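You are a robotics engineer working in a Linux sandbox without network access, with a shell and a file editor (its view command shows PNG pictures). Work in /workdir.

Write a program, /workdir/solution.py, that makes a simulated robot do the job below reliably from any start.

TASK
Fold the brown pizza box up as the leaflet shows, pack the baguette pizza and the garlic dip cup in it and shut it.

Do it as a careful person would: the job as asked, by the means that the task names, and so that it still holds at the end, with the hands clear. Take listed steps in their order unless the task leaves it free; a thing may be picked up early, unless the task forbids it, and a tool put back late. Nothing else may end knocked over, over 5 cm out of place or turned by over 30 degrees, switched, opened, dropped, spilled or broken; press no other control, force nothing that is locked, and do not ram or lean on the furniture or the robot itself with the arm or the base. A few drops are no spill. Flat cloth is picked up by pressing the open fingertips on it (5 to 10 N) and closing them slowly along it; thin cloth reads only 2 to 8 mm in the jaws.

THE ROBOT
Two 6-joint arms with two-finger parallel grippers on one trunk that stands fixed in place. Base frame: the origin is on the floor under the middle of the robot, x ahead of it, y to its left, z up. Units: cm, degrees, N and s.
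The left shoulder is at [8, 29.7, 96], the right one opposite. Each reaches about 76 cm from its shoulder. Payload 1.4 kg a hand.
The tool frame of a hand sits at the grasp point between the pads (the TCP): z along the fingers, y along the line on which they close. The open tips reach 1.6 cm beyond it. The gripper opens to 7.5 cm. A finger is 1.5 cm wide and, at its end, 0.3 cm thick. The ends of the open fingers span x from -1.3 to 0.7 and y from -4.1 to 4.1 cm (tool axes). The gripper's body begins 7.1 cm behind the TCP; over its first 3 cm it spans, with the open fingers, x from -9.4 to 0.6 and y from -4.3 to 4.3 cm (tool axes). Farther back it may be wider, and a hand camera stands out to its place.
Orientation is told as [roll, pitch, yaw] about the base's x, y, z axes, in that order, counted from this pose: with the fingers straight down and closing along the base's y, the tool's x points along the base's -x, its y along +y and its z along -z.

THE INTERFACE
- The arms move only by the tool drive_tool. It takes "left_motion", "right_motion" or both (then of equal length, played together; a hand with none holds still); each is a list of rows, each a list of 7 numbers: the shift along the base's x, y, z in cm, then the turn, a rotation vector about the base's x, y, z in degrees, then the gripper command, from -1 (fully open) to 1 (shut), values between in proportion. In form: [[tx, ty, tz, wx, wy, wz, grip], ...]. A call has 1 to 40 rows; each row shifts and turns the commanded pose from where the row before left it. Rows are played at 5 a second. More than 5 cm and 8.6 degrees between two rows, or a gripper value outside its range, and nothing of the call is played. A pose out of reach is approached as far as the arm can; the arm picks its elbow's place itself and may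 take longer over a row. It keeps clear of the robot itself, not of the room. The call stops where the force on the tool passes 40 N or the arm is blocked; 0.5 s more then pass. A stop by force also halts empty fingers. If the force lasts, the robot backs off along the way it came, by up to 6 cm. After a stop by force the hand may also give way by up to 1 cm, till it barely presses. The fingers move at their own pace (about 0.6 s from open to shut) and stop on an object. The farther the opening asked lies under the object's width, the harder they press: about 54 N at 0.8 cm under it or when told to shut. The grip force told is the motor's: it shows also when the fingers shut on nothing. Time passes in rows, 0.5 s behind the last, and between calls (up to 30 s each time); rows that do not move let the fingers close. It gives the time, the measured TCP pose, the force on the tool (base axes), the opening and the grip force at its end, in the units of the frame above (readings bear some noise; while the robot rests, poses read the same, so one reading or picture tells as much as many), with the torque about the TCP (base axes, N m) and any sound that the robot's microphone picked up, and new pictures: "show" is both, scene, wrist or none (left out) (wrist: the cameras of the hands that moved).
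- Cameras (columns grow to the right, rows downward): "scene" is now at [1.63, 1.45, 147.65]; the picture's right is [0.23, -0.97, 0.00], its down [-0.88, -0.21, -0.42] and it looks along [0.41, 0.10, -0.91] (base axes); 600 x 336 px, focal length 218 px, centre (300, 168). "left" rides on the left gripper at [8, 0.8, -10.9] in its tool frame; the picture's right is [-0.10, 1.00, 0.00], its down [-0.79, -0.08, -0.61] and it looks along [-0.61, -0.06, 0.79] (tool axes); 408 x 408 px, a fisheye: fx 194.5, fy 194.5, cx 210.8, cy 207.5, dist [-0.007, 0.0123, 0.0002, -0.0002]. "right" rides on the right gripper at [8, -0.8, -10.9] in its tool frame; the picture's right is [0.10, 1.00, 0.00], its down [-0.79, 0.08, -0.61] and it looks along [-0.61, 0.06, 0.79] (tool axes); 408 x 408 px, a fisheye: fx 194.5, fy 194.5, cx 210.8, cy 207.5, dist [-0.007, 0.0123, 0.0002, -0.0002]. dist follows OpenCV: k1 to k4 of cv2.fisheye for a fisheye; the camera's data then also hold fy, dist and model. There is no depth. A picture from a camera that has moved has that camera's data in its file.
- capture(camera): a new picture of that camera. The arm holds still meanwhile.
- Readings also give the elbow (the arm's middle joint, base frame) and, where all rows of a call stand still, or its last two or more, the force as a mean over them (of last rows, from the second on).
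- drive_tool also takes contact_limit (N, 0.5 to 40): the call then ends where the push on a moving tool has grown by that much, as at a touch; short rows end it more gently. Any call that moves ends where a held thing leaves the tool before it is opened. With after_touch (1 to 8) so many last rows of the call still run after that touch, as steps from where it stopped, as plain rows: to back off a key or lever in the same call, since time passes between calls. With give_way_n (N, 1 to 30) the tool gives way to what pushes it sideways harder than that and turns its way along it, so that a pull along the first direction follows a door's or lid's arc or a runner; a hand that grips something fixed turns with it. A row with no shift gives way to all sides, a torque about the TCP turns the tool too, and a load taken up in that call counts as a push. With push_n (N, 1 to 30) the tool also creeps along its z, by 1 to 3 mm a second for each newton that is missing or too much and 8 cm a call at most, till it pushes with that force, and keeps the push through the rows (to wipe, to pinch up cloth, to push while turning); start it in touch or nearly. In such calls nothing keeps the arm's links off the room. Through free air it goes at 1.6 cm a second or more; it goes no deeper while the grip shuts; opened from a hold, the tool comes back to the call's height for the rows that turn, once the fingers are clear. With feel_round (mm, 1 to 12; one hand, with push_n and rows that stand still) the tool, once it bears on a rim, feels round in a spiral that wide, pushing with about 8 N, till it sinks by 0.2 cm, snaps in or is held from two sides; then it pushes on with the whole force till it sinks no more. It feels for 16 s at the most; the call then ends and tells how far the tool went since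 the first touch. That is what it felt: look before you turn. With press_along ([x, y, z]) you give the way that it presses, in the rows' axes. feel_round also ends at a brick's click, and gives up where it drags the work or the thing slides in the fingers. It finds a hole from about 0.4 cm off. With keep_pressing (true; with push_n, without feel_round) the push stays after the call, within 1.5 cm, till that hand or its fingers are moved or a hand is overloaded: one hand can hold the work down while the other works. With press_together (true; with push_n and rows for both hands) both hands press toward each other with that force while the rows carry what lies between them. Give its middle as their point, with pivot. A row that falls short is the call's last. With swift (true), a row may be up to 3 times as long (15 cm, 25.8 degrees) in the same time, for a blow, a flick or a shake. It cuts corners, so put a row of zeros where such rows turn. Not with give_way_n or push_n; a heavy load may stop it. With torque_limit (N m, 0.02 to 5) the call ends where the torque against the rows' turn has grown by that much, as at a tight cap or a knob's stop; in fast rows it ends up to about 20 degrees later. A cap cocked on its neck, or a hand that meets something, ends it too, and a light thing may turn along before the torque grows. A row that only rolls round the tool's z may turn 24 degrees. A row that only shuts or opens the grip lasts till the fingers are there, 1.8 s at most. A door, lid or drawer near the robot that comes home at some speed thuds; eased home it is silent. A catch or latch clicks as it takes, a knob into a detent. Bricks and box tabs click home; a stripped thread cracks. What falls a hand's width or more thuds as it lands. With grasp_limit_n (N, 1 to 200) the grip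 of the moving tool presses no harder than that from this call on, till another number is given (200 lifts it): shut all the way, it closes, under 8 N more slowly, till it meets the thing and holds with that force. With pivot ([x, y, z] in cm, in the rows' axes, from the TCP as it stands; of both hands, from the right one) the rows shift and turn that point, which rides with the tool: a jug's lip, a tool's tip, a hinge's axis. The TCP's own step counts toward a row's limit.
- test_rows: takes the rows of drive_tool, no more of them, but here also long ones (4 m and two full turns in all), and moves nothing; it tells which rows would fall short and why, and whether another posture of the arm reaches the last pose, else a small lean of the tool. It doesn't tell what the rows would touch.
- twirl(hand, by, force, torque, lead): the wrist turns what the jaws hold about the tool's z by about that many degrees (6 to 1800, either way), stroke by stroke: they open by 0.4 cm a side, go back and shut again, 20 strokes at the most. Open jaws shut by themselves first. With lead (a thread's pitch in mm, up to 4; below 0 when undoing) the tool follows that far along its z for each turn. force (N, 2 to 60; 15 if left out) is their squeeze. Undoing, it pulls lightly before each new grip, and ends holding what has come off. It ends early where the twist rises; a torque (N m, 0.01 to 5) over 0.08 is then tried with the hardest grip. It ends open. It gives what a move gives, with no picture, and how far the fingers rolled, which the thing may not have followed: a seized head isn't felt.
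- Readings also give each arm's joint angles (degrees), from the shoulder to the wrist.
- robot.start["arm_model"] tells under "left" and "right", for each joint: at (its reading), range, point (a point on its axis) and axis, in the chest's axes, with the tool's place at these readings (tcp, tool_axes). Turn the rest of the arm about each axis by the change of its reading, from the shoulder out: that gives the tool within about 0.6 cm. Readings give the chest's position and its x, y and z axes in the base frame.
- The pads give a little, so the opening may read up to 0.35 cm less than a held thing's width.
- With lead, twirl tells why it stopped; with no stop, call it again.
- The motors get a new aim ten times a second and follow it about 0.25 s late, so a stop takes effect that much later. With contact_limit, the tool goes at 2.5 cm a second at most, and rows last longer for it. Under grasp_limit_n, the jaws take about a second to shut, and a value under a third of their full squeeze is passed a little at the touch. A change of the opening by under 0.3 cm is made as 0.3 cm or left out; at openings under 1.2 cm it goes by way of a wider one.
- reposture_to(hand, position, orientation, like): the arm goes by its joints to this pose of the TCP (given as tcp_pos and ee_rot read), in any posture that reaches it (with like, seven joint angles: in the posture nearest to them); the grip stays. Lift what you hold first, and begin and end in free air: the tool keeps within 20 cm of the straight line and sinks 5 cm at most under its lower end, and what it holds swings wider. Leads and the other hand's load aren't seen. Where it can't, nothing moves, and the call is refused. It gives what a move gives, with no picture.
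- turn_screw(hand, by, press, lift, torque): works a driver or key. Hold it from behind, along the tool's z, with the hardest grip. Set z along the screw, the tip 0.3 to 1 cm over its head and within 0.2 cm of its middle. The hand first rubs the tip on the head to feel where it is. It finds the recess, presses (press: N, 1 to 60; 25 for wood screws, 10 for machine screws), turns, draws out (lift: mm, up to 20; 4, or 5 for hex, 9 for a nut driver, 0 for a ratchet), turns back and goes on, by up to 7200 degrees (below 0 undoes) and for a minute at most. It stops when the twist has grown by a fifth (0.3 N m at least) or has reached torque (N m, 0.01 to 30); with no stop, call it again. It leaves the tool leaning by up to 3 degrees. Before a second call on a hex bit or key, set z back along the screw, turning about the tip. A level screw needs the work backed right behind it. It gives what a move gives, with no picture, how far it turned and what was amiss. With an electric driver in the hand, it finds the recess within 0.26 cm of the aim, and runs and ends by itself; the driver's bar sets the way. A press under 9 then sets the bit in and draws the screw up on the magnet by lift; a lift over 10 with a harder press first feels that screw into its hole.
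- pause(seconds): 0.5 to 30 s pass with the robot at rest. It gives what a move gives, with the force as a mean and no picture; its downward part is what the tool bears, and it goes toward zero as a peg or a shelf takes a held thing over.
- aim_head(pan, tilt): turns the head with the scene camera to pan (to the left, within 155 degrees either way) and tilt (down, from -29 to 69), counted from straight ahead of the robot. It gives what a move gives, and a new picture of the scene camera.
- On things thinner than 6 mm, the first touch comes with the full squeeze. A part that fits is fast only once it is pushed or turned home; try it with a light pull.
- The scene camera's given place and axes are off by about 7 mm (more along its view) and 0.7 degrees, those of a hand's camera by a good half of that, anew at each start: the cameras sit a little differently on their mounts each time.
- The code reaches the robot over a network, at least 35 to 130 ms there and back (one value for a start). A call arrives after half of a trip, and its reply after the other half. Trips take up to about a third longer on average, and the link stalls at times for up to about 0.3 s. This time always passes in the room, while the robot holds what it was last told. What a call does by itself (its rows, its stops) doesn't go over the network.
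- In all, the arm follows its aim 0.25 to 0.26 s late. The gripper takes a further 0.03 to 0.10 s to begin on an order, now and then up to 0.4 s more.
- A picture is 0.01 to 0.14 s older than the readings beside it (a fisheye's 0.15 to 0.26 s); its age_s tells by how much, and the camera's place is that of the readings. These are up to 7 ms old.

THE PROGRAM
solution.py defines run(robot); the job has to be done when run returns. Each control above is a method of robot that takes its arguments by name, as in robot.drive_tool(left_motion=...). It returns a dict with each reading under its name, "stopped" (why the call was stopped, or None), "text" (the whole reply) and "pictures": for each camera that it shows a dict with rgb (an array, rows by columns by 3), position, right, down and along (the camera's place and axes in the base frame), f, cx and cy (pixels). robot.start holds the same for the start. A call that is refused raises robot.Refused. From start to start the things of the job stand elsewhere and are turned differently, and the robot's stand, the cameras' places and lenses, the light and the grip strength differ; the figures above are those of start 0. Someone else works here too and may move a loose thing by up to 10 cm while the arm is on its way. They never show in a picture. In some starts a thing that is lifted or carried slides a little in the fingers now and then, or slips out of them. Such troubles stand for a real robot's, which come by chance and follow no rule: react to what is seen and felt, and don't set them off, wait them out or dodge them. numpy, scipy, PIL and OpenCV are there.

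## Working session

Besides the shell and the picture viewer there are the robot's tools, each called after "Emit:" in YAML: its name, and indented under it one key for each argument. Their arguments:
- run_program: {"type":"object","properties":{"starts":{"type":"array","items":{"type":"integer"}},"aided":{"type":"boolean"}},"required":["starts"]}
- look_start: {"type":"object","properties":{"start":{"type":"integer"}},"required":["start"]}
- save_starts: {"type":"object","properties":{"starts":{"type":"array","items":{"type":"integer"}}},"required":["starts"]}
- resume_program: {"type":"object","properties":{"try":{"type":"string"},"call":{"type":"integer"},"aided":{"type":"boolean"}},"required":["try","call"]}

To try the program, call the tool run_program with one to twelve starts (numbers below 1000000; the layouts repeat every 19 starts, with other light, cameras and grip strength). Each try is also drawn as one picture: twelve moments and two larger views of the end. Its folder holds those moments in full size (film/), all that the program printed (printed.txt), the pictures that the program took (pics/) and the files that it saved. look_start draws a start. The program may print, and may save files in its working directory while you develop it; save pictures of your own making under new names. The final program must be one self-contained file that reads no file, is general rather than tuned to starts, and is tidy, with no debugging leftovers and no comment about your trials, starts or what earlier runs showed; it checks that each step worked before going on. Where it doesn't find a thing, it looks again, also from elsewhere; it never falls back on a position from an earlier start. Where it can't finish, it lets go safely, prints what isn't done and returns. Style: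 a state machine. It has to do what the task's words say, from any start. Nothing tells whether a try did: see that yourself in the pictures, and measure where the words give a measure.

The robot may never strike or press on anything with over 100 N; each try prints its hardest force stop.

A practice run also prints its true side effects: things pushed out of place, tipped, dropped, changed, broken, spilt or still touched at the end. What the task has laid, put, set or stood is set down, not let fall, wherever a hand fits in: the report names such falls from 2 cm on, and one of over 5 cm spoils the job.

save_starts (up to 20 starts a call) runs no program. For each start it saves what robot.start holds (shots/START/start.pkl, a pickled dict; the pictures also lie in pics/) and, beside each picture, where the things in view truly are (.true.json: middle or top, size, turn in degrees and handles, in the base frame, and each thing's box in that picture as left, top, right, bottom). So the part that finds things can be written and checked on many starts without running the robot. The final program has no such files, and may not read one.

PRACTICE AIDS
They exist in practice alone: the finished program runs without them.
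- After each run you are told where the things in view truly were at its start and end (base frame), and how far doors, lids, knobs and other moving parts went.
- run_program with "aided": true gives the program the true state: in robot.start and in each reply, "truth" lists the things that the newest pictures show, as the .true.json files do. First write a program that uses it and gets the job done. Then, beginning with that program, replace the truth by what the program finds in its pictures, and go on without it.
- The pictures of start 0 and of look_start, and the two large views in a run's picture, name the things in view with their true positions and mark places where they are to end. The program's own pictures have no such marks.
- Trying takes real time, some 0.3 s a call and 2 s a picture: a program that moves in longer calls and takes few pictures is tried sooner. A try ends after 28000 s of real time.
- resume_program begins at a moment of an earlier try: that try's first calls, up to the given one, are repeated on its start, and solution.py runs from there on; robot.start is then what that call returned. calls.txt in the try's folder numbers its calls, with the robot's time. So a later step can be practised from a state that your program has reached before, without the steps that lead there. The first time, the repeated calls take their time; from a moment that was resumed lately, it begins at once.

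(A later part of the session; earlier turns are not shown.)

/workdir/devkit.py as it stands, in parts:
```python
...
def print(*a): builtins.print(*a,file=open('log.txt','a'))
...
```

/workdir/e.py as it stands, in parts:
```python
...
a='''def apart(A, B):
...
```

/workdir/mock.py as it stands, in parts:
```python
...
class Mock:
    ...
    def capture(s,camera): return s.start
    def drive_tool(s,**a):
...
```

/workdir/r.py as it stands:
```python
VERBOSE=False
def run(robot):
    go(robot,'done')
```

View /workdir/view/a.png

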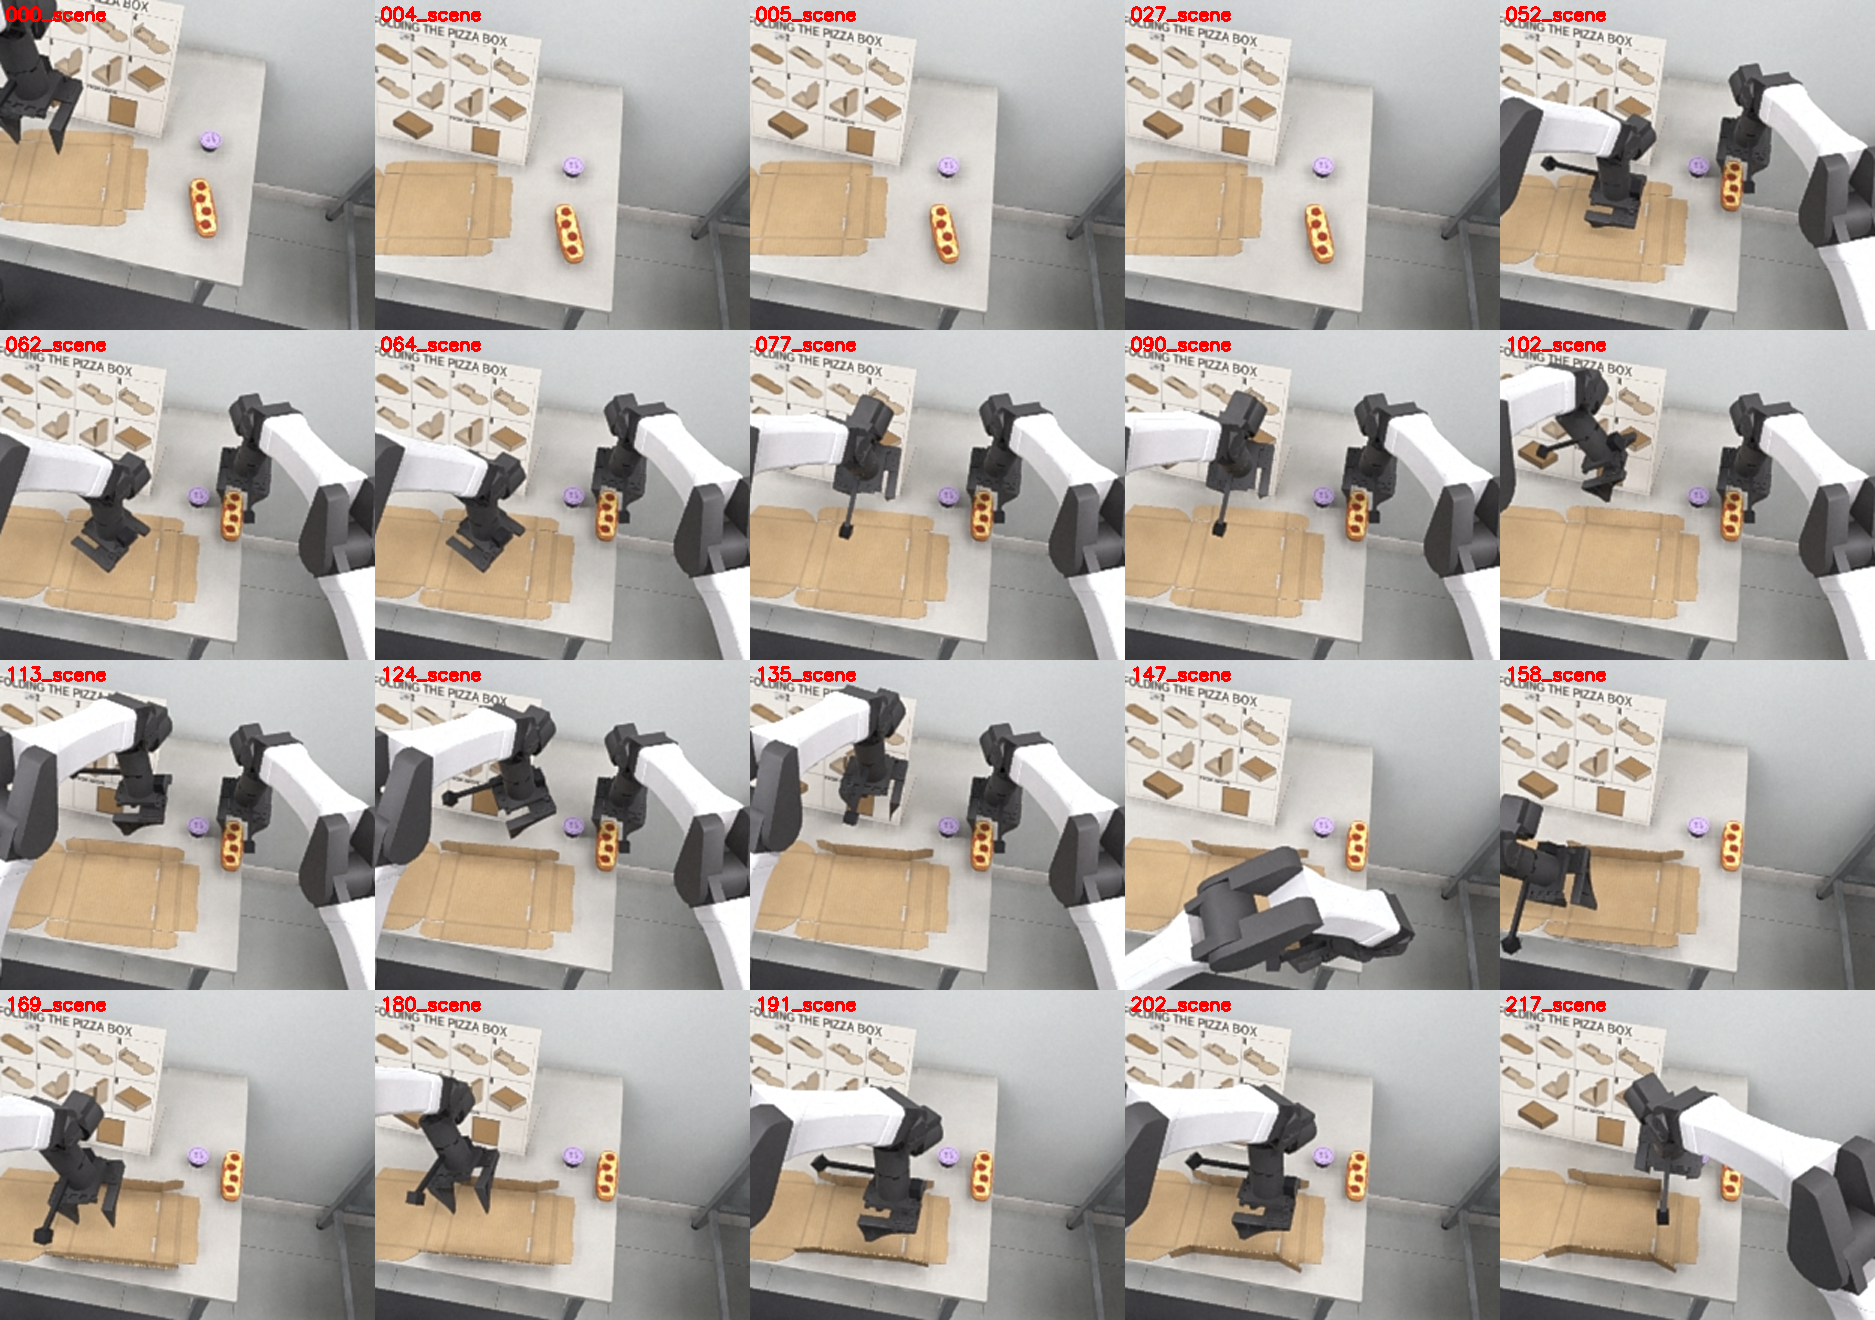

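```bash
cd /workdir && sed -n '/^class Arm/,$p' src/b_arm.py; grep -n -A14 "^class Food\|^FOOD" src/c_box.py; cat mk.sh; cat S; wc devkit.py r.py
```

```text
class Arm:
    """Relates where the tool is read to where it truly is.

    The errors are six joint offsets, the mount's tilt (2) and shift (3), the give of the elbow and of the
    wrist under load, the turn (3) and shift (3) of the camera, and six offsets that hold only near one posture.
    """
    USUAL = np.r_[np.zeros(11), .2, .45, np.zeros(12)]
    SPREAD = np.r_[1, 1.5, 1.5, 3, 2, 2, 1, 1, 1, .7, .5, .15, .25, .35, .35, .35, .25, .25, .45, .15, .15, .2, .4, .4, .4]
    CAMERA, PASSING = slice(13, 19), slice(19, 25)

    def __init__(self, hand):
        self.hand = hand
        self.errors = self.USUAL.copy()

    def _mount(self, errors):
        S = SHOULDER[self.hand]
        return frame(np.eye(3), S) @ nudge(np.r_[errors[6:8], 0, errors[8:11]]) @ frame(np.eye(3), -S)

    @staticmethod
    def _give(errors):
        return np.array([0, 0, errors[11], errors[12], errors[12], errors[12]])

    def true_pose(self, read, load=0., errors=None):
        errors = self.errors if errors is None else errors
        q = joints_of(self.hand, read)
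        links = links_of(self.hand, q)
        sag = self._give(errors) * (weight_torques(links) + load)
        bent = links_of(self.hand, q + errors[:6] + errors[self.PASSING] + sag).tool
        return self._mount(errors) @ bent @ inverse(links.tool) @ read

    def command(self, T, force=None, at=None):
        """Joint angles to ask for so that the tool is truly at T and exerts `force` at the point `at`."""
        back = inverse(self._mount(self.errors))
        q = joints_of(self.hand, back @ T)
        links, give = links_of(self.hand, q), self._give(self.errors)
        q = q - self.errors[:6] - self.errors[self.PASSING] - give * weight_torques(links)
        if force is not None:
            q = q + torques(links, force, place(back, at)) * (1 / JOINT_STIFFNESS + give)
        return q


def placed_balls(pose, balls):
    return np.c_[place(pose, balls[:, :3]), balls[:, 3]]


def hand_balls(width):
    """Spheres (x, y, z, radius) in the tool's frame that cover the gripper and its camera."""
    balls = [(x, y, -7.8, 1.3) for x in (-8.2, -5.7, -3.1, -.5) for y in (-3.2, -1.1, 1.1, 3.2)]
    balls += [(-4.4, 0, z, 3.2) for z in (-10.5, -13, -15.5)]
    balls += [(x, 0, -12, .9) for x in (0, 1.5, 3, 4.5, 6)] + [(8.6, 0, -11.8, 2.2)]
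    finger = ((-.7, 1.1, -5.8, 1.4), (-3, 1.1, -5.8, 1.4), (-5.3, 1.1, -5.8, 1.4), (-7.8, 1.1, -6.2, 1.5),
              (-.4, .8, -3.4, 1), (-2.2, .8, -3.4, 1), (-4, .7, -3.6, .9), (-.2, .5, -1.6, .7),
              (-1.4, .5, -1.6, .7), (-2.5, .5, -1.9, .6), (0, .3, -.2, .5), (-1.2, .3, -.2, .5), (0, .15, 1.1, .4))
    balls += [(x, s * (width / 2 + y), z, r) for s in (-1, 1) for x, y, z, r in finger]
    return np.array(balls)


def arm_balls(hand, q, width):
    """Spheres over the hand and wrist, and spheres over the upper arm and forearm."""
    links = links_of(hand, q)
    _, S, E, J, W, _ = links.points
    side, k = links.axes[1], links.axes[4]
    wrist = [[*(J + 1.5 * side), 4], [*(J - 1.5 * side), 4], [*(W + 3.5 * k), 3.8], [*(W + 8 * k), 4.2], [*W, 3.6]]
    knee = E + 6 * (sin(q[1] + q[2] - 90) * cross(side, Z) + cos(q[1] + q[2] - 90) * Z)
    t = np.linspace(0, 1, 6)[:, None]
    return (np.vstack([placed_balls(links.tool, hand_balls(width)), wrist]),
            np.vstack([np.c_[S + t * (E - S), 4.5 + 1.5 * t], np.c_[knee + t * (J - knee), 5.2 - 1.4 * t]]))


def body_gap(hand, q, width):
    """How far the hand is from the zone that the robot keeps free round its platform, mast and upper arm."""
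    balls, arm = arm_balls(hand, q, width)
    platform = np.hypot(np.maximum(balls[:, 0] - 16.5, 0), np.maximum(balls[:, 2] - 89, 0))
    mast = np.hypot(balls[:, 0], balls[:, 1]) - 13
    return min((np.minimum(platform, mast) - balls[:, 3]).min(), gap(balls[:-5], arm[:6])) - .9


def gap(A, B):
    return (cdist(A[:, :3], B[:, :3]) - A[:, None, 3] - B[None, :, 3]).min(initial=99.)


Goal = namedtuple('Goal', 'pose width force at', defaults=[None] * 4)


class Body:
    """Drives the two arms to true poses and keeps the newest readings."""

    def __init__(self, robot):
        self.robot, self.reading = robot, robot.start
        self.arms = {hand: Arm(hand) for hand in HANDS}
        self.aim = {hand: self.read_pose(hand) for hand in HANDS}
        self.opening = {hand: min(self.width(hand), OPEN) for hand in HANDS}
        self.clicks = 0

    def read_pose(self, hand):
        R = Rotation.from_euler('xyz', self.reading[hand + '_ee_rot'], degrees=True).as_matrix()
        return frame(R @ FINGERS_DOWN, self.reading[hand + '_tcp_pos'])

    def load(self, hand):
        return (joints_of(hand, self.read_pose(hand)) - joints_of(hand, self.aim[hand])) * JOINT_STIFFNESS

    def pose(self, hand):
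        return self.arms[hand].true_pose(self.read_pose(hand), self.load(hand))

    def joints(self, hand):
        return joints_of(hand, self.pose(hand))

    def balls(self, hand):
        return np.vstack(arm_balls(hand, self.joints(hand), self.width(hand)))

    def width(self, hand):
        return self.reading[hand + '_gripper_width']

    def squeeze(self, hand):
        return self.reading[hand + '_grasp_force']

    def _row(self, hand, step):
        return [*map(float, step), float(np.clip(1 - 2 * self.opening[hand] / OPEN, -1, 1))]

    def _rows_to(self, hand, aim, speed, spin):
        step = step_between(self.aim[hand], aim)
        n = int(max(np.linalg.norm(step[:3]) / speed, np.linalg.norm(step[3:]) / spin)) + 1
        self.aim[hand] = aim
        return [self._row(hand, step / n)] * n

    def _play(self, hand, rows, **options):
        """Tells whether all the rows were played."""
        for first in range(0, len(rows), 40):
            self.reading = self.robot.drive_tool(**{hand + '_motion': rows[first:first + 40]}, **options)
            self._listen()
            short = HANDS if self.reading['stopped'] else [hand] * (hand + ' hand out of reach' in self.reading['text'])
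            self.aim.update({each: self.read_pose(each) for each in short})
            if short:
                return False
        return True

    def move(self, hand, *goals, speed=2., spin=7., wait=0, **options):
        """Takes the hand through the goals, and tells whether it got to the last."""
        rows, idle, braced = [], other(hand), self.aim[other(hand)]
        for goal in goals:
            if goal.width is not None:
                self.opening[hand] = goal.width
            aim = self.aim[hand]
            if goal.pose is not None:
                aim = links_of(hand, self.arms[hand].command(goal.pose, goal.force, goal.at)).tool
            rows += self._rows_to(hand, aim, speed, spin)
        if self._play(hand, rows + [self._row(hand, np.zeros(6))] * wait, **options):
            return True
        if apart(self.aim[idle], braced)[0] > .7:  # a stop slackens the other arm too
            self._play(idle, self._rows_to(idle, braced, 1., 4.))
        return False

    def strayed(self, hand):
        """In free air: tells whether the tool rests off its aim, and then counts on from where it is."""
        shift, spin = apart(self.aim[hand], self.read_pose(hand))
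        if shift < .7 and spin < 2.2:
            return False
        self.aim[hand] = self.read_pose(hand)
        return True

    def pause(self, seconds):
        self.reading = self.robot.pause(seconds=seconds)
        self._listen()

    def _listen(self):
        self.clicks += sum(line.count('click') for line in self.reading['text'].split('\n') if line.startswith('heard'))

    def aim_head(self, pan, tilt):
        self.reading = self.robot.aim_head(pan=pan, tilt=tilt)
150:FOOD = {'baguette': Food(length=15., width=5.2, height=2.6, grip=4.3, squeeze=3., coloured=(1.9, 2.6),
151-                         balls=np.array([(x, y, 1.3, 1.5) for x in np.linspace(-6, 6, 9) for y in (-1.2, 1.2)])),
152-        'cup': Food(length=5.4, width=5.4, height=2.9, grip=4.8, squeeze=5., coloured=(2.8, 2.9),
153-                    balls=np.array([(1.4 * cos(a), 1.4 * sin(a), 1.8, 1.5) for a in range(0, 360, 60)]))}
#!/bin/sh
cat src/*.py devkit.py "$@" > solution.py && python3 -c "import solution"
#!/usr/bin/env python3
import sys,glob,re,os
run=sys.argv[1] if len(sys.argv)>1 else sorted(os.listdir('runs'))[-1][:3]
for d in sorted(glob.glob(f'runs/{run}_*'),key=lambda s:int(s.split('start')[1])):
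    L=open(d+'/log.txt').read().split('\n'); out=[]; sliding=False; n=0; e=0
    for l in L:
        if l.startswith('SLIDE'): sliding=True
        if l.startswith('  slid '): sliding=False
        n+=l.startswith('STROKE'); e+=l.startswith('EAR')
        if l.startswith('==='):
            sliding=False
            if n: out.append(f'{n}s'); n=0
        elif re.match(r'[a-z_]+: ',l) or l.startswith(('CRASH','Not done')): out.append('\n    '+l[:230])
        elif l.startswith('END'): out.append('\n    '+re.sub(r' (side|fear|bear|front|top|inner)\S*','',l))
        elif 'box moved' in l and not sliding:
            v=[abs(float(x)) for x in l.split()[3:]]
            if max(v[:2])>1.5 or v[2]>5: out.append('['+l.strip()+']')
        elif ' ! ' in l and 'heard: click' not in l and 'held thing' not in l: out.append('['+l.strip()[:60]+']')
    print(d[5:],' '.join(out))
 142  559 9080 devkit.py
   3    4   51 r.py
 145  563 9131 total
```

```bash
cd /workdir && cat > solution.py <<'E'
import re
def show(tag, r):
    print(tag, 'pos', r['right_tcp_pos'], 'rot', r['right_ee_rot'], 'F', r['right_force'], 'w', r['right_gripper_width'], 'sq', r['right_grasp_force'], r.get('stopped'))
def run(robot):
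    show('start', robot.start)
    robot.capture(camera='right')
    g = 1 - 2 * 4.3 / 7.5
    r = robot.drive_tool(right_motion=[[0, 0, 0, 0, 0, 0, g]] * 13, grasp_limit_n=3.)
    show('closed', r); print(r['text'][:400])
    robot.capture(camera='right')
    for k in range(4):
        r = robot.drive_tool(right_motion=[[0, 0, .4, 0, 0, 0, g]] + [[0, 0, 0, 0, 0, 0, g]] * 12, grasp_limit_n=3.)
        show('up %.1f' % (.4 * k + .4), r)
        robot.capture(camera='right')
E
```

```text
(no output)
```

Emit:
resume_program:
  try: "090_start118"
  call: 544
  aided: true

```text
start 118: the program ran to its end; ended at 1327 s after 11 calls; force stops 0; side effects: baguette pizza is still touched; picture: runs/091_start118/film.png
truly, at the start (base frame, cm): brown pizza box middle [43.2, 31.5, 74.1], turned 9.0 degrees; baguette pizza middle [40.6, -1.4, 75.3], turned 18.0 degrees; brown pizza box inside top [43.1, 31.7, 74.3], turned 9.0 degrees; garlic dip cup middle [59.2, -0.4, 75.4], turned -167.0 degrees; brown pizza box left side middle [32.1, 29.7, 74.1], turned to 0.0 degrees (shut 90.0, open 0.0); brown pizza box left front ear middle [34.1, 17.9, 74.1], turned to -0.0 degrees (shut 90.0, open 0.0); brown pizza box left back ear middle [30.2, 41.2, 74.1], turned to 0.0 degrees (shut 90.0, open 0.0); brown pizza box front wall middle [45.1, 20.0, 74.1], turned to -0.0 degrees (shut 90.0, open 0.0); brown pizza box back wall middle [41.2, 43.1, 74.1], turned to -0.0 degrees (shut 90.0, open 0.0); brown pizza box wall top middle [45.5, 17.5, 74.1], turned to 0.0 degrees (shut 90.0, open 0.0); brown pizza box inner wall middle [45.9, 15.1, 74.1], turned to 0.0 degrees (shut 90.0, open 0.0); brown pizza box right side middle [54.2, 33.4, 74.1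], turned to 0.0 degrees (shut 90.0, open 0.0); brown pizza box right front ear middle [56.2, 21.6, 74.1], turned to -0.0 degrees (shut 90.0, open 0.0); brown pizza box right back ear middle [52.3, 44.9, 74.1], turned to 0.0 degrees (shut 90.0, open 0.0); brown pizza box left lid wing middle [29.2, 52.8, 74.1], turned to 0.0 degrees (shut 90.0, open 0.0); brown pizza box lid middle [39.4, 54.2, 74.1], turned to 0.0 degrees (shut 90.0, open 0.0)
truly, at the end (base frame, cm): brown pizza box middle [39.3, 21.1, 74.1], turned -1.0 degrees; baguette pizza middle [54.9, -9.6, 75.7], turned 0.0 degrees; brown pizza box inside top [39.3, 21.3, 74.3], turned -1.0 degrees; garlic dip cup middle [59.2, -0.4, 75.4], turned -167.0 degrees; brown pizza box lid flap middle [39.6, 47.3, 90.3], turned to 63.2 degrees (shut 90.0, open 0.0); brown pizza box right front ear middle [45.6, 11.8, 76.4], turned to 89.5 degrees (shut 90.0, open 0.0); brown pizza box left lid wing middle [30.9, 40.2, 84.2], turned to 88.5 degrees (shut 90.0, open 0.0); brown pizza box front wall middle [39.2, 11.6, 76.3], turned to 89.4 degrees (shut 90.0, open 0.0); brown pizza box wall top middle [39.2, 11.9, 78.5], turned to 80.8 degrees (shut 90.0, open 0.0); brown pizza box inner wall middle [39.2, 12.3, 76.4], turned to 98.1 degrees (shut 90.0, open 0.0); brown pizza box lid middle [39.5, 40.9, 82.7], turned to 2.3 degrees (shut 90.0, open 0.0); brown pizza box left front ear middle [32.9, 12.0, 76.3], turned to 89.6 degrees (shut 90.0, open 0.0); brown pizza box right side middle [48.4, 21.0, 76.3], turned to 88.9 degrees (shut 90.0, open 0.0); brown pizza box right lid wing middle [48.0, 40.0, 84.2], turned to 93.0 degrees (shut 90.0, open 0.0); brown pizza box left back ear middle [32.8, 30.3, 76.3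], turned to 93.4 degrees (shut 90.0, open 0.0); brown pizza box back wall middle [39.4, 32.4, 75.5], turned to 38.5 degrees (shut 90.0, open 0.0)
truly, parts that move: brown pizza box left side turns from 90 (shut) to 0 (open) degrees: 0 at the start, 0 to 151.4 on the way, 90 at the end; brown pizza box left front ear turns from 90 (shut) to 0 (open) degrees: -0 at the start, -47.9 to 148.8 on the way, 89.6 at the end; brown pizza box left back ear turns from 90 (shut) to 0 (open) degrees: 0 at the start, -47.9 to 169.5 on the way, 93.4 at the end; brown pizza box front wall turns from 90 (shut) to 0 (open) degrees: -0 at the start, -0.1 to 90.9 on the way, 89.4 at the end; brown pizza box back wall turns from 90 (shut) to 0 (open) degrees: -0 at the start, -0.1 to 65.9 on the way, 38.5 at the end; brown pizza box wall top turns from 90 (shut) to 0 (open) degrees: 0 at the start, 0 to 97.7 on the way, 80.8 at the end; brown pizza box inner wall turns from 90 (shut) to 0 (open) degrees: 0 at the start, 0 to 109.4 on the way, 98.1 at the end; brown pizza box right side turns from 90 (shut) to 0 (open) degrees: 0 at the start, 0 to 150.8 on the way, 88.9 at the end
start pos [54.91, -8.73, 75.7] rot [3.1, -37.7, -3.3] F [0.0, -1.0, 0.5] w 7.48 sq 0.0 None
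closed pos [54.86, -8.94, 75.66] rot [3.1, -37.8, -3.5] F [-0.2, -1.8, 1.5] w 6.28 sq 3.8 None
t: 1313.6
left_tcp_pos: [21.81, 49.13, 103.91]
left_ee_rot: [0.0, -17.4, 52.8]
left_force: [0.1, 0.4, 0.6]
left_mean force: [0.12, 0.27, 0.26]
left_ft_torque: [0.01, 0.0, 0.0]
left_gripper_width: 7.5
left_grasp_force: 0.1
left_joint angles: [-50.3, -10.1, 0.0, 99.7, 73.0, 90.8, 2.4]
left_elbow: [4.31, 28.01, 121.98]
right_tcp_pos: [54.86, -8.94, 75.66]
right_ee_rot: [3.1, -37.8, -3.5]
right_force:
up 0.4 pos [54.87, -9.07, 75.66] rot [2.7, -37.8, -3.8] F [-0.9, -1.9, 0.6] w 5.92 sq 3.0 None
up 0.8 pos [54.64, -9.16, 75.78] rot [1.9, -37.1, -3.0] F [0.5, -0.2, 0.0] w 4.56 sq 2.4 None
up 1.2 pos [54.53, -9.18, 75.81] rot [1.8, -36.7, -2.9] F [0.3, -0.1, -0.2] w 4.56 sq 3.1 None
up 1.6 pos [54.39, -9.22, 76.15] rot [1.6, -36.4, -2.8] F [0.2, -0.1, -2.3] w 4.56 sq 3.1 None
```

```bash
cd /workdir && cat src/*.py > solution.py && cmp solution.py runs/090_start118/solution.py && echo restored; ls runs | tail -2
```

```text
restored
090_start118
091_start118
```

```bash
cd /workdir && cmp solution.py runs/090_start118/solution.py && echo "solution.py is the tested program"; ls runs/091_start118/pics | grep png; cat > /tmp/v.py <<'E'
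import cv2,numpy as np,glob
fs=sorted(glob.glob('runs/091_start118/pics/*_right.png'))[-6:]
ims=[]
for f in fs:
    im=cv2.imread(f)[::-1,::-1]; im=cv2.resize(im[130:330,100:320],(550,500),interpolation=cv2.INTER_CUBIC); cv2.putText(im,f.split('/')[-1],(5,20),0,.6,(0,0,255),2); ims.append(im)
while len(ims)%3: ims.append(ims[0]*0)
cv2.imwrite('view/a.png',np.vstack([np.hstack(ims[i:i+3]) for i in range(0,len(ims),3)]))
E
python3 /tmp/v.py
```

```text
solution.py is the tested program
603_right.png
605_right.png
607_right.png
609_right.png
611_right.png
613_right.png
```

View /workdir/view/a.png

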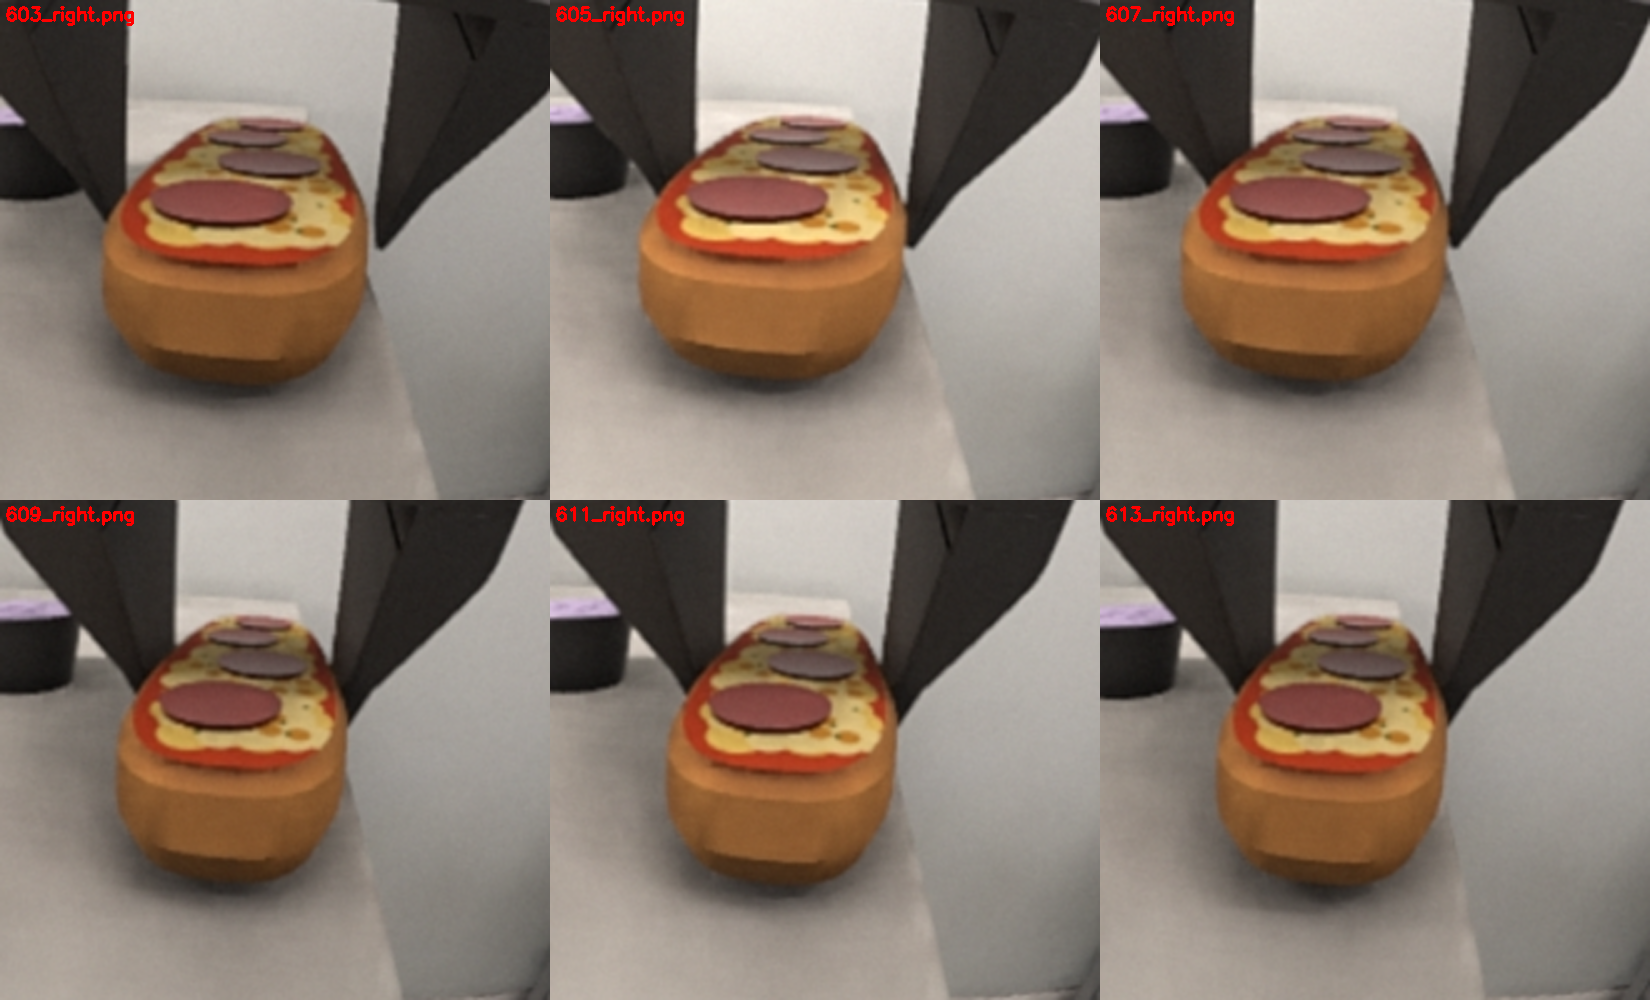

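```bash
cd /workdir && cat devkit.py | sed -n 1,142p | grep -n -i "pick\|held\|width" ; grep -h -i "pick\|held" runs/088_start8[5-9]/log.txt | head -40
```

```text
3:import pickle, os, builtins, time
36:    if KEEP: pickle.dump(dict(pic=v.lens,camera=v.camera,rest=shot[1:],before=before,after=self.state.copy(),mounts=self.mounts,ang=dict(s.ang),T=dict(s.T),food=dict(self.scene.food)),open(f'shot_{s.n:04d}.pkl','wb'))
60:wrap(Worker,'pick',lambda s,h,n,c: print('CARRY',h,n,xyy(c.start),'->',xyy(c.end),'true',foodtruth(n)))
62:wrap(Worker,'check_held',lambda s,h,n: print(f'  #{SPY.n} held',h,s.body.width(h),s.body.squeeze(h),f2(s.body.pose(h)[:3,2],1),'true',foodtruth(n)))
68:    class P(pickle.Pickler):
79:        j=pickle.load(open(f'/workdir/runs/{r[0]}/state_{r[1]}.pkl','rb'))[4]
82:    SPY.n,SPY.ang,SPY.T,tag,JOB=pickle.load(open(f'/workdir/runs/{run[0]}/state_{run[1]}.pkl','rb')); SPY.take(SPY.start)
108:        print('   R',h[0],re.sub('[a-z+-]+=','',state('front top inner')),'|',re.sub(r'#\S+|[a-z+-]+=','',state('side+ side- fear+ fear-')),'tip',f2(place(T,[0,0,TIP]),1),'lean',f2(atan(T[1,2],-T[2,2]),0),'w',b.width(h),b.squeeze(h),'F',f2(b.force(h),0),'c',b.clicks)
118:        SHUTTING[0]=2; B=SPY.box(); T=inverse(B)@b.pose('left'); H=inverse(B)@b.pose('right'); w=b.width('left')
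129:    pickle.dump(dict(pic=v.lens,camera=v.camera,rest=shot[1:],before=before,after=self.state.copy(),mounts=self.mounts,ang=dict(s.ang),T=dict(s.T),food=dict(self.scene.food)),open(f'shot_{s.n:04d}.pkl','wb'))
  #30 held right 4.51 3.4 0.0 -0.0 -1.0 true 38.4 -13.2 75.3 -17.0 0.0
  #31 held right 4.51 3.0 -0.0 -0.0 -1.0 true 39.0 -17.5 76.7 0.0 0.0
  #32 food baguette {'held': True} 38.1 -17.3 180.0 true 39.0 -17.5 76.7 0.0 0.0
  #293 ! stopped in row 5 (right hand): the held thing left the tool; the commanded pose is now the measured one
  #600 held right 4.51 3.2 0.3 0.0 -1.0 true 39.5 -17.5 75.3 0.0 0.0
  #601 held right 4.51 2.9 0.2 0.1 -1.0 true 39.3 11.7 82.1 25.0 1.0
  #603 food baguette {'held': True} 38.1 11.8 -154.5 true 39.3 11.7 82.1 25.0 1.0
  #620 held right 5.18 4.1 0.4 0.3 -0.9 true 60.3 -10.5 75.4 26.0 0.0
  #622 held right 5.18 4.2 0.4 0.3 -0.9 true 34.8 18.6 79.5 30.0 1.0
  #624 food cup {'held': True} 33.5 18.6 3.3 true 34.8 18.6 79.5 30.0 1.0
  #609 held right 4.41 3.0 -0.3 -0.1 -1.0 true 28.2 -17.6 75.3 -13.0 2.0
  #610 held right 4.44 3.7 -0.3 0.1 -1.0 true 35.7 12.7 81.8 -61.0 2.0
  #612 food baguette {'held': True} 34.6 13.8 124.5 true 35.7 12.7 81.8 -61.0 2.0
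  #629 held right 5.16 3.8 0.4 0.3 -0.9 true 45.2 -21.8 75.5 39.0 0.0
  #631 held right 5.16 3.8 0.3 0.4 -0.9 true 42.3 18.3 77.5 46.0 0.0
  #633 food cup {'held': True} False true 42.3 18.3 77.5 46.0 0.0
  #30 held right 4.52 2.6 -0.1 0.5 -0.9 true 40.8 -14.2 75.3 106.0 0.0
  #31 held right 4.52 2.1 0.2 0.4 -0.9 true 57.7 -12.7 76.7 60.0 1.0
  #32 food baguette {'held': True} 57.9 -12.9 61.5 true 57.7 -12.7 76.7 60.0 1.0
  #330 ! stopped in row 5 (right hand): the held thing left the tool; the commanded pose is now the measured one
  #574 held right 4.48 2.9 0.3 0.4 -0.9 true 57.5 -12.8 75.3 59.0 0.0
  #575 held right 4.48 2.8 0.3 0.4 -0.9 true 37.0 6.4 76.8 52.0 1.0
  #577 food baguette {'held': True} 37.2 6.8 54.0 true 37.0 6.4 76.8 52.0 1.0
  #607 held right 5.02 6.6 0.6 0.4 -0.7 true 65.4 -0.3 75.5 -3.0 0.0
  #608 held right 5.02 6.7 0.3 0.7 -0.7 true 42.9 0.9 82.0 34.0 2.0
  #610 food cup {'held': True} False true 42.9 0.9 82.0 34.0 2.0
  #30 held right 4.51 3.4 -0.0 -0.0 -1.0 true 39.5 -15.5 75.3 109.0 0.0
  #31 held right 4.51 3.0 -0.0 -0.0 -1.0 true 39.2 -17.8 76.9 180.0 0.0
  #32 food baguette {'held': True} 38.5 -17.4 180.0 true 39.2 -17.8 76.9 180.0 0.0
  #515 held right 4.51 2.8 0.5 -0.0 -0.9 true 39.4 -17.7 75.3 -180.0 0.0
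  #517 held right 4.51 3.1 0.4 0.3 -0.9 true 39.9 15.3 76.8 -135.0 2.0
  #519 food baguette {'held': True} 39.3 15.2 -135.0 true 39.9 15.3 76.8 -135.0 2.0
  #536 held right 5.18 3.4 0.5 0.2 -0.9 true 62.0 -10.3 75.5 31.0 0.0
  #537 held right 5.18 2.7 0.3 0.4 -0.9 true 45.1 10.4 80.7 61.0 1.0
  #539 food cup {'held': True} 44.2 9.9 29.3 true 45.1 10.4 80.7 61.0 1.0
```

```bash
cd /workdir && cat > /tmp/w.py <<'E'
import glob,re,numpy as np
rows={'baguette':[],'cup':[]}
for f in sorted(glob.glob('runs/0[78]*/log.txt')):
    name=None;first=False
    for l in open(f):
        if l.startswith('CARRY'): name=l.split()[2]; first=True
        m=re.match(r'\s+#\d+ held (\w+) (\S+) (\S+)',l)
        if m and name and first: rows[name].append((float(m[2]),float(m[3]),f.split('/')[1])); first=False
for n,r in rows.items():
    w=np.array([x[0] for x in r]); print(n,len(r),np.percentile(w,[0,5,50,95,100]))
    print(sorted(r)[-8:]); print(sorted(r)[:4])
E
python3 /tmp/w.py
# how often the extra lift was needed in the unaided tries (a closing call followed by a 3.2 s call)
python3 - <<'E'
import glob
for d in sorted(glob.glob('/workdir/runs/0[89][09]_start1*')):
    L=[l.split() for l in open(d+'/calls.txt') if l[0].isdigit()]
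    t=[float(l[1]) for l in L]; k=[l[3] for l in L]
    hits=[L[i][0] for i in range(4,len(L)) if k[i-4]=='capture' and all(x=='drive_tool' for x in k[i-3:i+1]) and 3.05<t[i]-t[i-1]<3.4 and t[i-1]-t[i-2]>3 and t[i-2]-t[i-3]<2 and t[i-3]-t[i-4]<2]
    print(d[-12:],hits)
E
```

```text
baguette 106 [4.12   4.26   4.48   4.6625 6.64  ]
[(4.62, 2.7, '085_start74'), (4.64, 2.0, '088_start82'), (4.67, 2.6, '084_start68'), (4.74, 1.6, '085_start73'), (4.75, 2.2, '084_start62'), (4.76, 1.9, '085_start80'), (6.06, 3.3, '085_start81'), (6.64, 3.0, '085_start81')]
[(4.12, 1.3, '076_start22'), (4.16, 1.1, '076_start22'), (4.2, 0.8, '076_start22'), (4.21, 5.5, '072_start4')]
cup 57 [4.93  5.036 5.13  5.184 5.2  ]
[(5.18, 3.6, '076_start27'), (5.18, 3.8, '072_start25'), (5.18, 4.0, '085_start79'), (5.18, 4.1, '088_start85'), (5.18, 4.4, '085_start73'), (5.2, 3.7, '088_start96'), (5.2, 4.5, '085_start74'), (5.2, 4.7, '084_start67')]
[(4.93, 6.8, '084_start68'), (5.0, 8.7, '088_start92'), (5.02, 6.6, '088_start87'), (5.04, 7.1, '076_start19')]
089_start100 []
089_start101 []
089_start102 []
089_start103 []
089_start104 []
089_start105 []
089_start106 []
089_start107 []
089_start108 []
089_start109 []
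089_start110 ['31']
089_start111 []
090_start112 []
090_start113 []
090_start114 []
090_start115 []
090_start116 []
090_start117 []
090_start118 ['546', '561', '576', '591']
```

```bash
cd /workdir && sed -n 1,142p devkit.py | cut -c1-220; cat r.py; cat M; sed -n 1,15p ed.py
```

```text
# ---- dev only
import pickle, os, builtins, time
def print(*a): builtins.print(*a,file=open('log.txt','a'))
f2=lambda a,n=2: ' '.join(f'{x:.{n}f}' for x in np.ravel(a))
SHORT={'left side':'side-','right side':'side+','left front ear':'fear-','right front ear':'fear+','left back ear':'bear-','right back ear':'bear+','front wall':'front','wall top':'top','inner wall':'inner','back wall':'
class Spy:
    """wraps the robot: counts calls, keeps truth, prints oddities"""
    def __init__(s,robot,n=0):
        s.r=robot; s.n=n; s.Refused=robot.Refused; s.start=robot.start; s.ang={}; s.T={}; s.t=0; s.take(robot.start)
    def take(s,r):
        t=r.get('truth') or []; s.t=r.get('t',s.t)
        if isinstance(t,dict): t=t['things']
        for a in t:
            n=a['name'].replace('brown pizza box ',''); s.T[n]=a
            if n in SHORT: s.ang[SHORT[n]]=a['now']
    def box(s):
        b=s.T.get('brown pizza box')
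        return frame(turn(Z,b['yaw']),[*b['centre'][:2],74]) if b else np.eye(4)
    def __getattr__(s,k):
        f=getattr(s.r,k)
        def g(**a):
            B=s.box(); r=f(**a); s.n+=1; s.take(r); d=step_between(B,s.box())
            if np.hypot(*d[:2])>.4 or abs(d[5])>2: print(f'  #{s.n} box moved',f2(d[[0,1,5]],1))
            for l in r.get('text','').split('\n'):
                if k!='capture' and l and not l.startswith(('t:','left_','right_','chest','head','left joints','right joints','stops so','picture')): print(f'  #{s.n} !',l[:110])
            return r
        return g
SPY=None
_observe=Sight.observe
def observe(self,shot,*a,**k):
    before=self.state.copy(),self.doubt.copy(),dict(self.postures); t=time.time()
    ok=_observe(self,shot,*a,**k); s=SPY
    if s is None: return ok
    v=shot.view
    if KEEP: pickle.dump(dict(pic=v.lens,camera=v.camera,rest=shot[1:],before=before,after=self.state.copy(),mounts=self.mounts,ang=dict(s.ang),T=dict(s.T),food=dict(self.scene.food)),open(f'shot_{s.n:04d}.pkl','wb'))
    d=step_between(s.box(),self.scene.box)
    off=' '.join(f'{n}={self.scene.angles[n]:.0f}/{s.ang[n]:.0f}~{self.spread(n):.0f}' for n in s.ang if abs(self.scene.angles[n]-s.ang[n])>3)
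    if VERBOSE or not ok or off!=getattr(self,'off',''): print(f'  #{s.n} see {v.camera[0]} {"ok" if ok else "NO"}',f2(d[[0,1,2,5]],1) if s.T else '',off)
    self.off=off
    return ok
Sight.observe=observe; KEEP=True; VERBOSE=True
def state(keys=None):
    s=SPY; old=vars(s).get('old',{}); s.old=dict(s.ang)
    keys=keys.split() if keys else [k for k,v in s.ang.items() if abs(v-old.get(k,0))>1.5]
    return f"#{s.n} "+' '.join(f'{k}={s.ang[k]:.0f}' for k in keys)
def wrap(cls,name,before=None,after=None):
    f=getattr(cls,name)
    def g(self,*a,**k):
        if before: before(self,*a,**k)
        r=f(self,*a,**k)
        if after: after(self,r,*a,**k)
        return r
    setattr(cls,name,g)
def xyy(T): return f2([T[0,3],T[1,3],atan(T[1,0],T[0,0])],1)
wrap(Worker,'slide',lambda s,st: print('SLIDE',xyy(s.scene.box),'->',xyy(st)),lambda s,r,st: print('  slid',xyy(s.scene.box)))
wrap(Worker,'plan_slide',None,lambda s,r,st: print('  slide from',xyy(s.scene.box),r and (r.hand,f2(r.move.grip[:2,3],0),f2(r.move.grip[:3,1],1),f2(r.move.grip[:3,2],1))))
def foodtruth(n):
    t=SPY.T.get({'cup':'garlic dip cup','baguette':'baguette pizza'}[n]); return f2([*t['centre'],t['yaw'],t['tilt']],1) if t else ''
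wrap(Worker,'pick',lambda s,h,n,c: print('CARRY',h,n,xyy(c.start),'->',xyy(c.end),'true',foodtruth(n)))
wrap(Worker,'see_food',None,lambda s,r,h,n,**k: print(f'  #{SPY.n} food',n,k or '',r is not None and xyy(r),'true',foodtruth(n)))
wrap(Worker,'check_held',lambda s,h,n: print(f'  #{SPY.n} held',h,s.body.width(h),s.body.squeeze(h),f2(s.body.pose(h)[:3,2],1),'true',foodtruth(n)))
wrap(Stroke,'anchor',None,lambda s,r,p,w: print(f'STROKE #{SPY.n} t{SPY.t:.0f} from {s.bend:.0f} end {s.end:.0f}',f2(s.choices,1),f'inset {s.inset:.2f} z {s.tip[2]-s.crease[2]:.2f} skew {s.skew:.1f}'))
wrap(Stroke,'feel',None,lambda s,r,p,w: print(f'  felt {s.inset:.2f}'))
wrap(Stroke,'gain',lambda s: vars(s).get('told') or (print('  ->',state()),setattr(s,'told',1)))
def save(tag,job):
    body=job.body; r,rd=body.robot,body.reading; body.robot=body.reading=None
    class P(pickle.Pickler):
        def reducer_override(self,o):
            if isinstance(o,type) and o.__name__ in globals() and globals()[o.__name__] is o: return eval,('__import__("builtins").CLASSES["%s"]'%o.__name__,)
            return NotImplemented
    P(open(f'state_{SPY.n}.pkl','wb')).dump((SPY.n,SPY.ang,SPY.T,tag,job)); body.robot,body.reading=r,rd
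    print(f'=== {tag} at #{SPY.n} t={SPY.t:.0f}',state())
def begin(robot,run=None):
    global SPY,JOB
    SPY=Spy(robot); builtins.CLASSES=globals()
    if robot.start['t']==0: JOB=Job(SPY); return JOB,'survey'
    def miss(r):
        j=pickle.load(open(f'/workdir/runs/{r[0]}/state_{r[1]}.pkl','rb'))[4]
        return sum(np.linalg.norm(j.body.aim[h][:3,3]-robot.start[h+'_tcp_pos']) for h in HANDS)+abs(float([l.split()[1] for l in open(f'/workdir/runs/{r[0]}/calls.txt') if l.split()[0]==str(r[1])][0])-robot.start['t'])/
    if isinstance(run,list): run=min(run,key=miss)
    SPY.n,SPY.ang,SPY.T,tag,JOB=pickle.load(open(f'/workdir/runs/{run[0]}/state_{run[1]}.pkl','rb')); SPY.take(SPY.start)
    vars(JOB).setdefault("misses",Counter()); JOB.body.robot,JOB.body.reading=SPY,SPY.start; vars(JOB.scene).setdefault('packed',set(getattr(JOB,'packed',())))
    return JOB,tag
class Until(Exception): pass
def go(robot,until,run=None):
    job,st=begin(robot,run)
    def after(s,r):
        save(r,s)
        if r==until!='done': raise Until
    for n in STEPS+('recover',): wrap(Job,n,None,after)
    try: job.work(st); print('END',f't={SPY.t:.0f}',state(' '.join(SPY.ang)))
    except Until: pass
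    except Exception as e: oops(e); return None
    return job
def away(): SPY.aim_head(pan=150,tilt=-25)
def oops(e):
    import traceback
    print('CRASH',repr(e),' < '.join(f'{f.name}: {f.line[:70]}' for f in traceback.extract_tb(e.__traceback__)[::-1][:3]))
wrap(Folder,'sweep_ear',None,lambda s,r,e,*a: print('EAR',e,state()))
import re
ROLLING=[0]
wrap(Folder,'roll_over',lambda s: ROLLING.__setitem__(0,1))
wrap(Folder,'press_tabs',None,lambda s,r: ROLLING.__setitem__(0,0))
def _tell(b,r,h,*a,**k):
    if ROLLING[0] and JOB.holding and JOB.step=='roll_front':
        T=inverse(SPY.box())@b.pose(h)
        print('   R',h[0],re.sub('[a-z+-]+=','',state('front top inner')),'|',re.sub(r'#\S+|[a-z+-]+=','',state('side+ side- fear+ fear-')),'tip',f2(place(T,[0,0,TIP]),1),'lean',f2(atan(T[1,2],-T[2,2]),0),'w',b.width(h),
wrap(Body,'_play',None,_tell)
wrap(Folder,'plan_ridge',None,lambda s,r,av,l,*a: l<0 and print('  RIDGE',a,r and r.move.spot[0]))
_hold=Worker.hold
def hold(self,o):
    try: return _hold(self,o)
    except Setback as e: print('  hold:',e); raise
Worker.hold=hold
def _shut_tell(b,r,h,*a,**k):
    if SHUTTING[0] and (JOB.holding or SHUTTING[0]>1):
        SHUTTING[0]=2; B=SPY.box(); T=inverse(B)@b.pose('left'); H=inverse(B)@b.pose('right'); w=b.width('left')
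        tips=sorted([place(T,[0,s*w/2,TIP]) for s in (-1,1)],key=lambda p:p[1])
        print('   S',h[0],re.sub('[a-z+-]+=','',state('back lid flap')),'box',xyy(B),'front',f2(tips[0],1),'rear',f2(tips[1][1:],1),'sq',b.squeeze('left'),'F',f2(b.force('left'),0),'| hold',f2(place(H,[0,0,TIP]),1),'F',f
SHUTTING=[0]
wrap(Folder,'shut_lid',lambda s: SHUTTING.__setitem__(0,1),lambda s,r: SHUTTING.__setitem__(0,0))
wrap(Body,'_play',None,_shut_tell)
_reconsider=Sight.reconsider
def reconsider(self,shot,g):
    global SPY
    s,SPY=SPY,None; before=self.state.copy(),self.doubt.copy(),dict(self.postures)
    ok=_reconsider(self,shot,g); SPY=s; v=shot.view
    pickle.dump(dict(pic=v.lens,camera=v.camera,rest=shot[1:],before=before,after=self.state.copy(),mounts=self.mounts,ang=dict(s.ang),T=dict(s.T),food=dict(self.scene.food)),open(f'shot_{s.n:04d}.pkl','wb'))
    print(f'  #{s.n} find',ok,f2(step_between(s.box(),self.scene.box)[[0,1,2,5]],1),' '.join(f'{n}={self.scene.angles[n]:.0f}/{s.ang[n]:.0f}' for n in s.ang if abs(self.scene.angles[n]-s.ang[n])>4 and n not in self.locke
    return ok
Sight.reconsider=reconsider
EARING=[None]
wrap(Folder,'sweep_ear',lambda s,e,*a: EARING.__setitem__(0,e),lambda s,r,*a: EARING.__setitem__(0,None))
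def _ear_tell(b,r,h,*a,**k):
    e=EARING[0]
    if e and TELL_EARS and JOB.holding and h not in JOB.holding:
        T=inverse(SPY.box())@b.pose(h)
        print('   E',h[0],state(e+' side'+e[-1]),'est',f2([JOB.scene.angles[e],JOB.scene.angles['side'+e[-1]]],0),'tip',f2(place(T,[0,0,TIP]),1),'z',f2(T[:3,2],2),'x',f2(T[:3,0],1),'F',f2(b.force(h),0))
wrap(Body,'_play',None,_ear_tell); TELL_EARS=False
wrap(Worker,'reseat',None,lambda s,r,h: print('  reseat',f2(s.holding[h].spot,1),'bears',f2(s.holding[h].bearing(s.body.pose(h)),1)))
Body.force=lambda s,h: np.array(s.reading[h+'_force'])
VERBOSE=False
def run(robot):
    go(robot,'done')
#!/bin/sh
export OMP_NUM_THREADS=1 OPENBLAS_NUM_THREADS=1
python3 mock.py $1 0 2 4 6 8 10 12 14 16 18 > /tmp/m0 2>&1 & python3 mock.py $1 1 3 5 7 9 11 13 15 17 > /tmp/m1 2>&1; wait; cat /tmp/m0 /tmp/m1 | cut -c1-260
import glob as _g
def _f(f): return _g.glob('src/'+f+'*')[0]
def sub(f,a,b,n=1):
    s=open(_f(f)).read(); assert s.count(a)>=1,(f,a); open(_f(f),'w').write(s.replace(a,b) if n==0 else s.replace(a,b,n))
def cut(f,a,b,new):
    s=open(_f(f)).read(); i=s.index(a); j=s.index(b,i) if b else len(s); open(_f(f),'w').write(s[:i]+new+s[j:])
```

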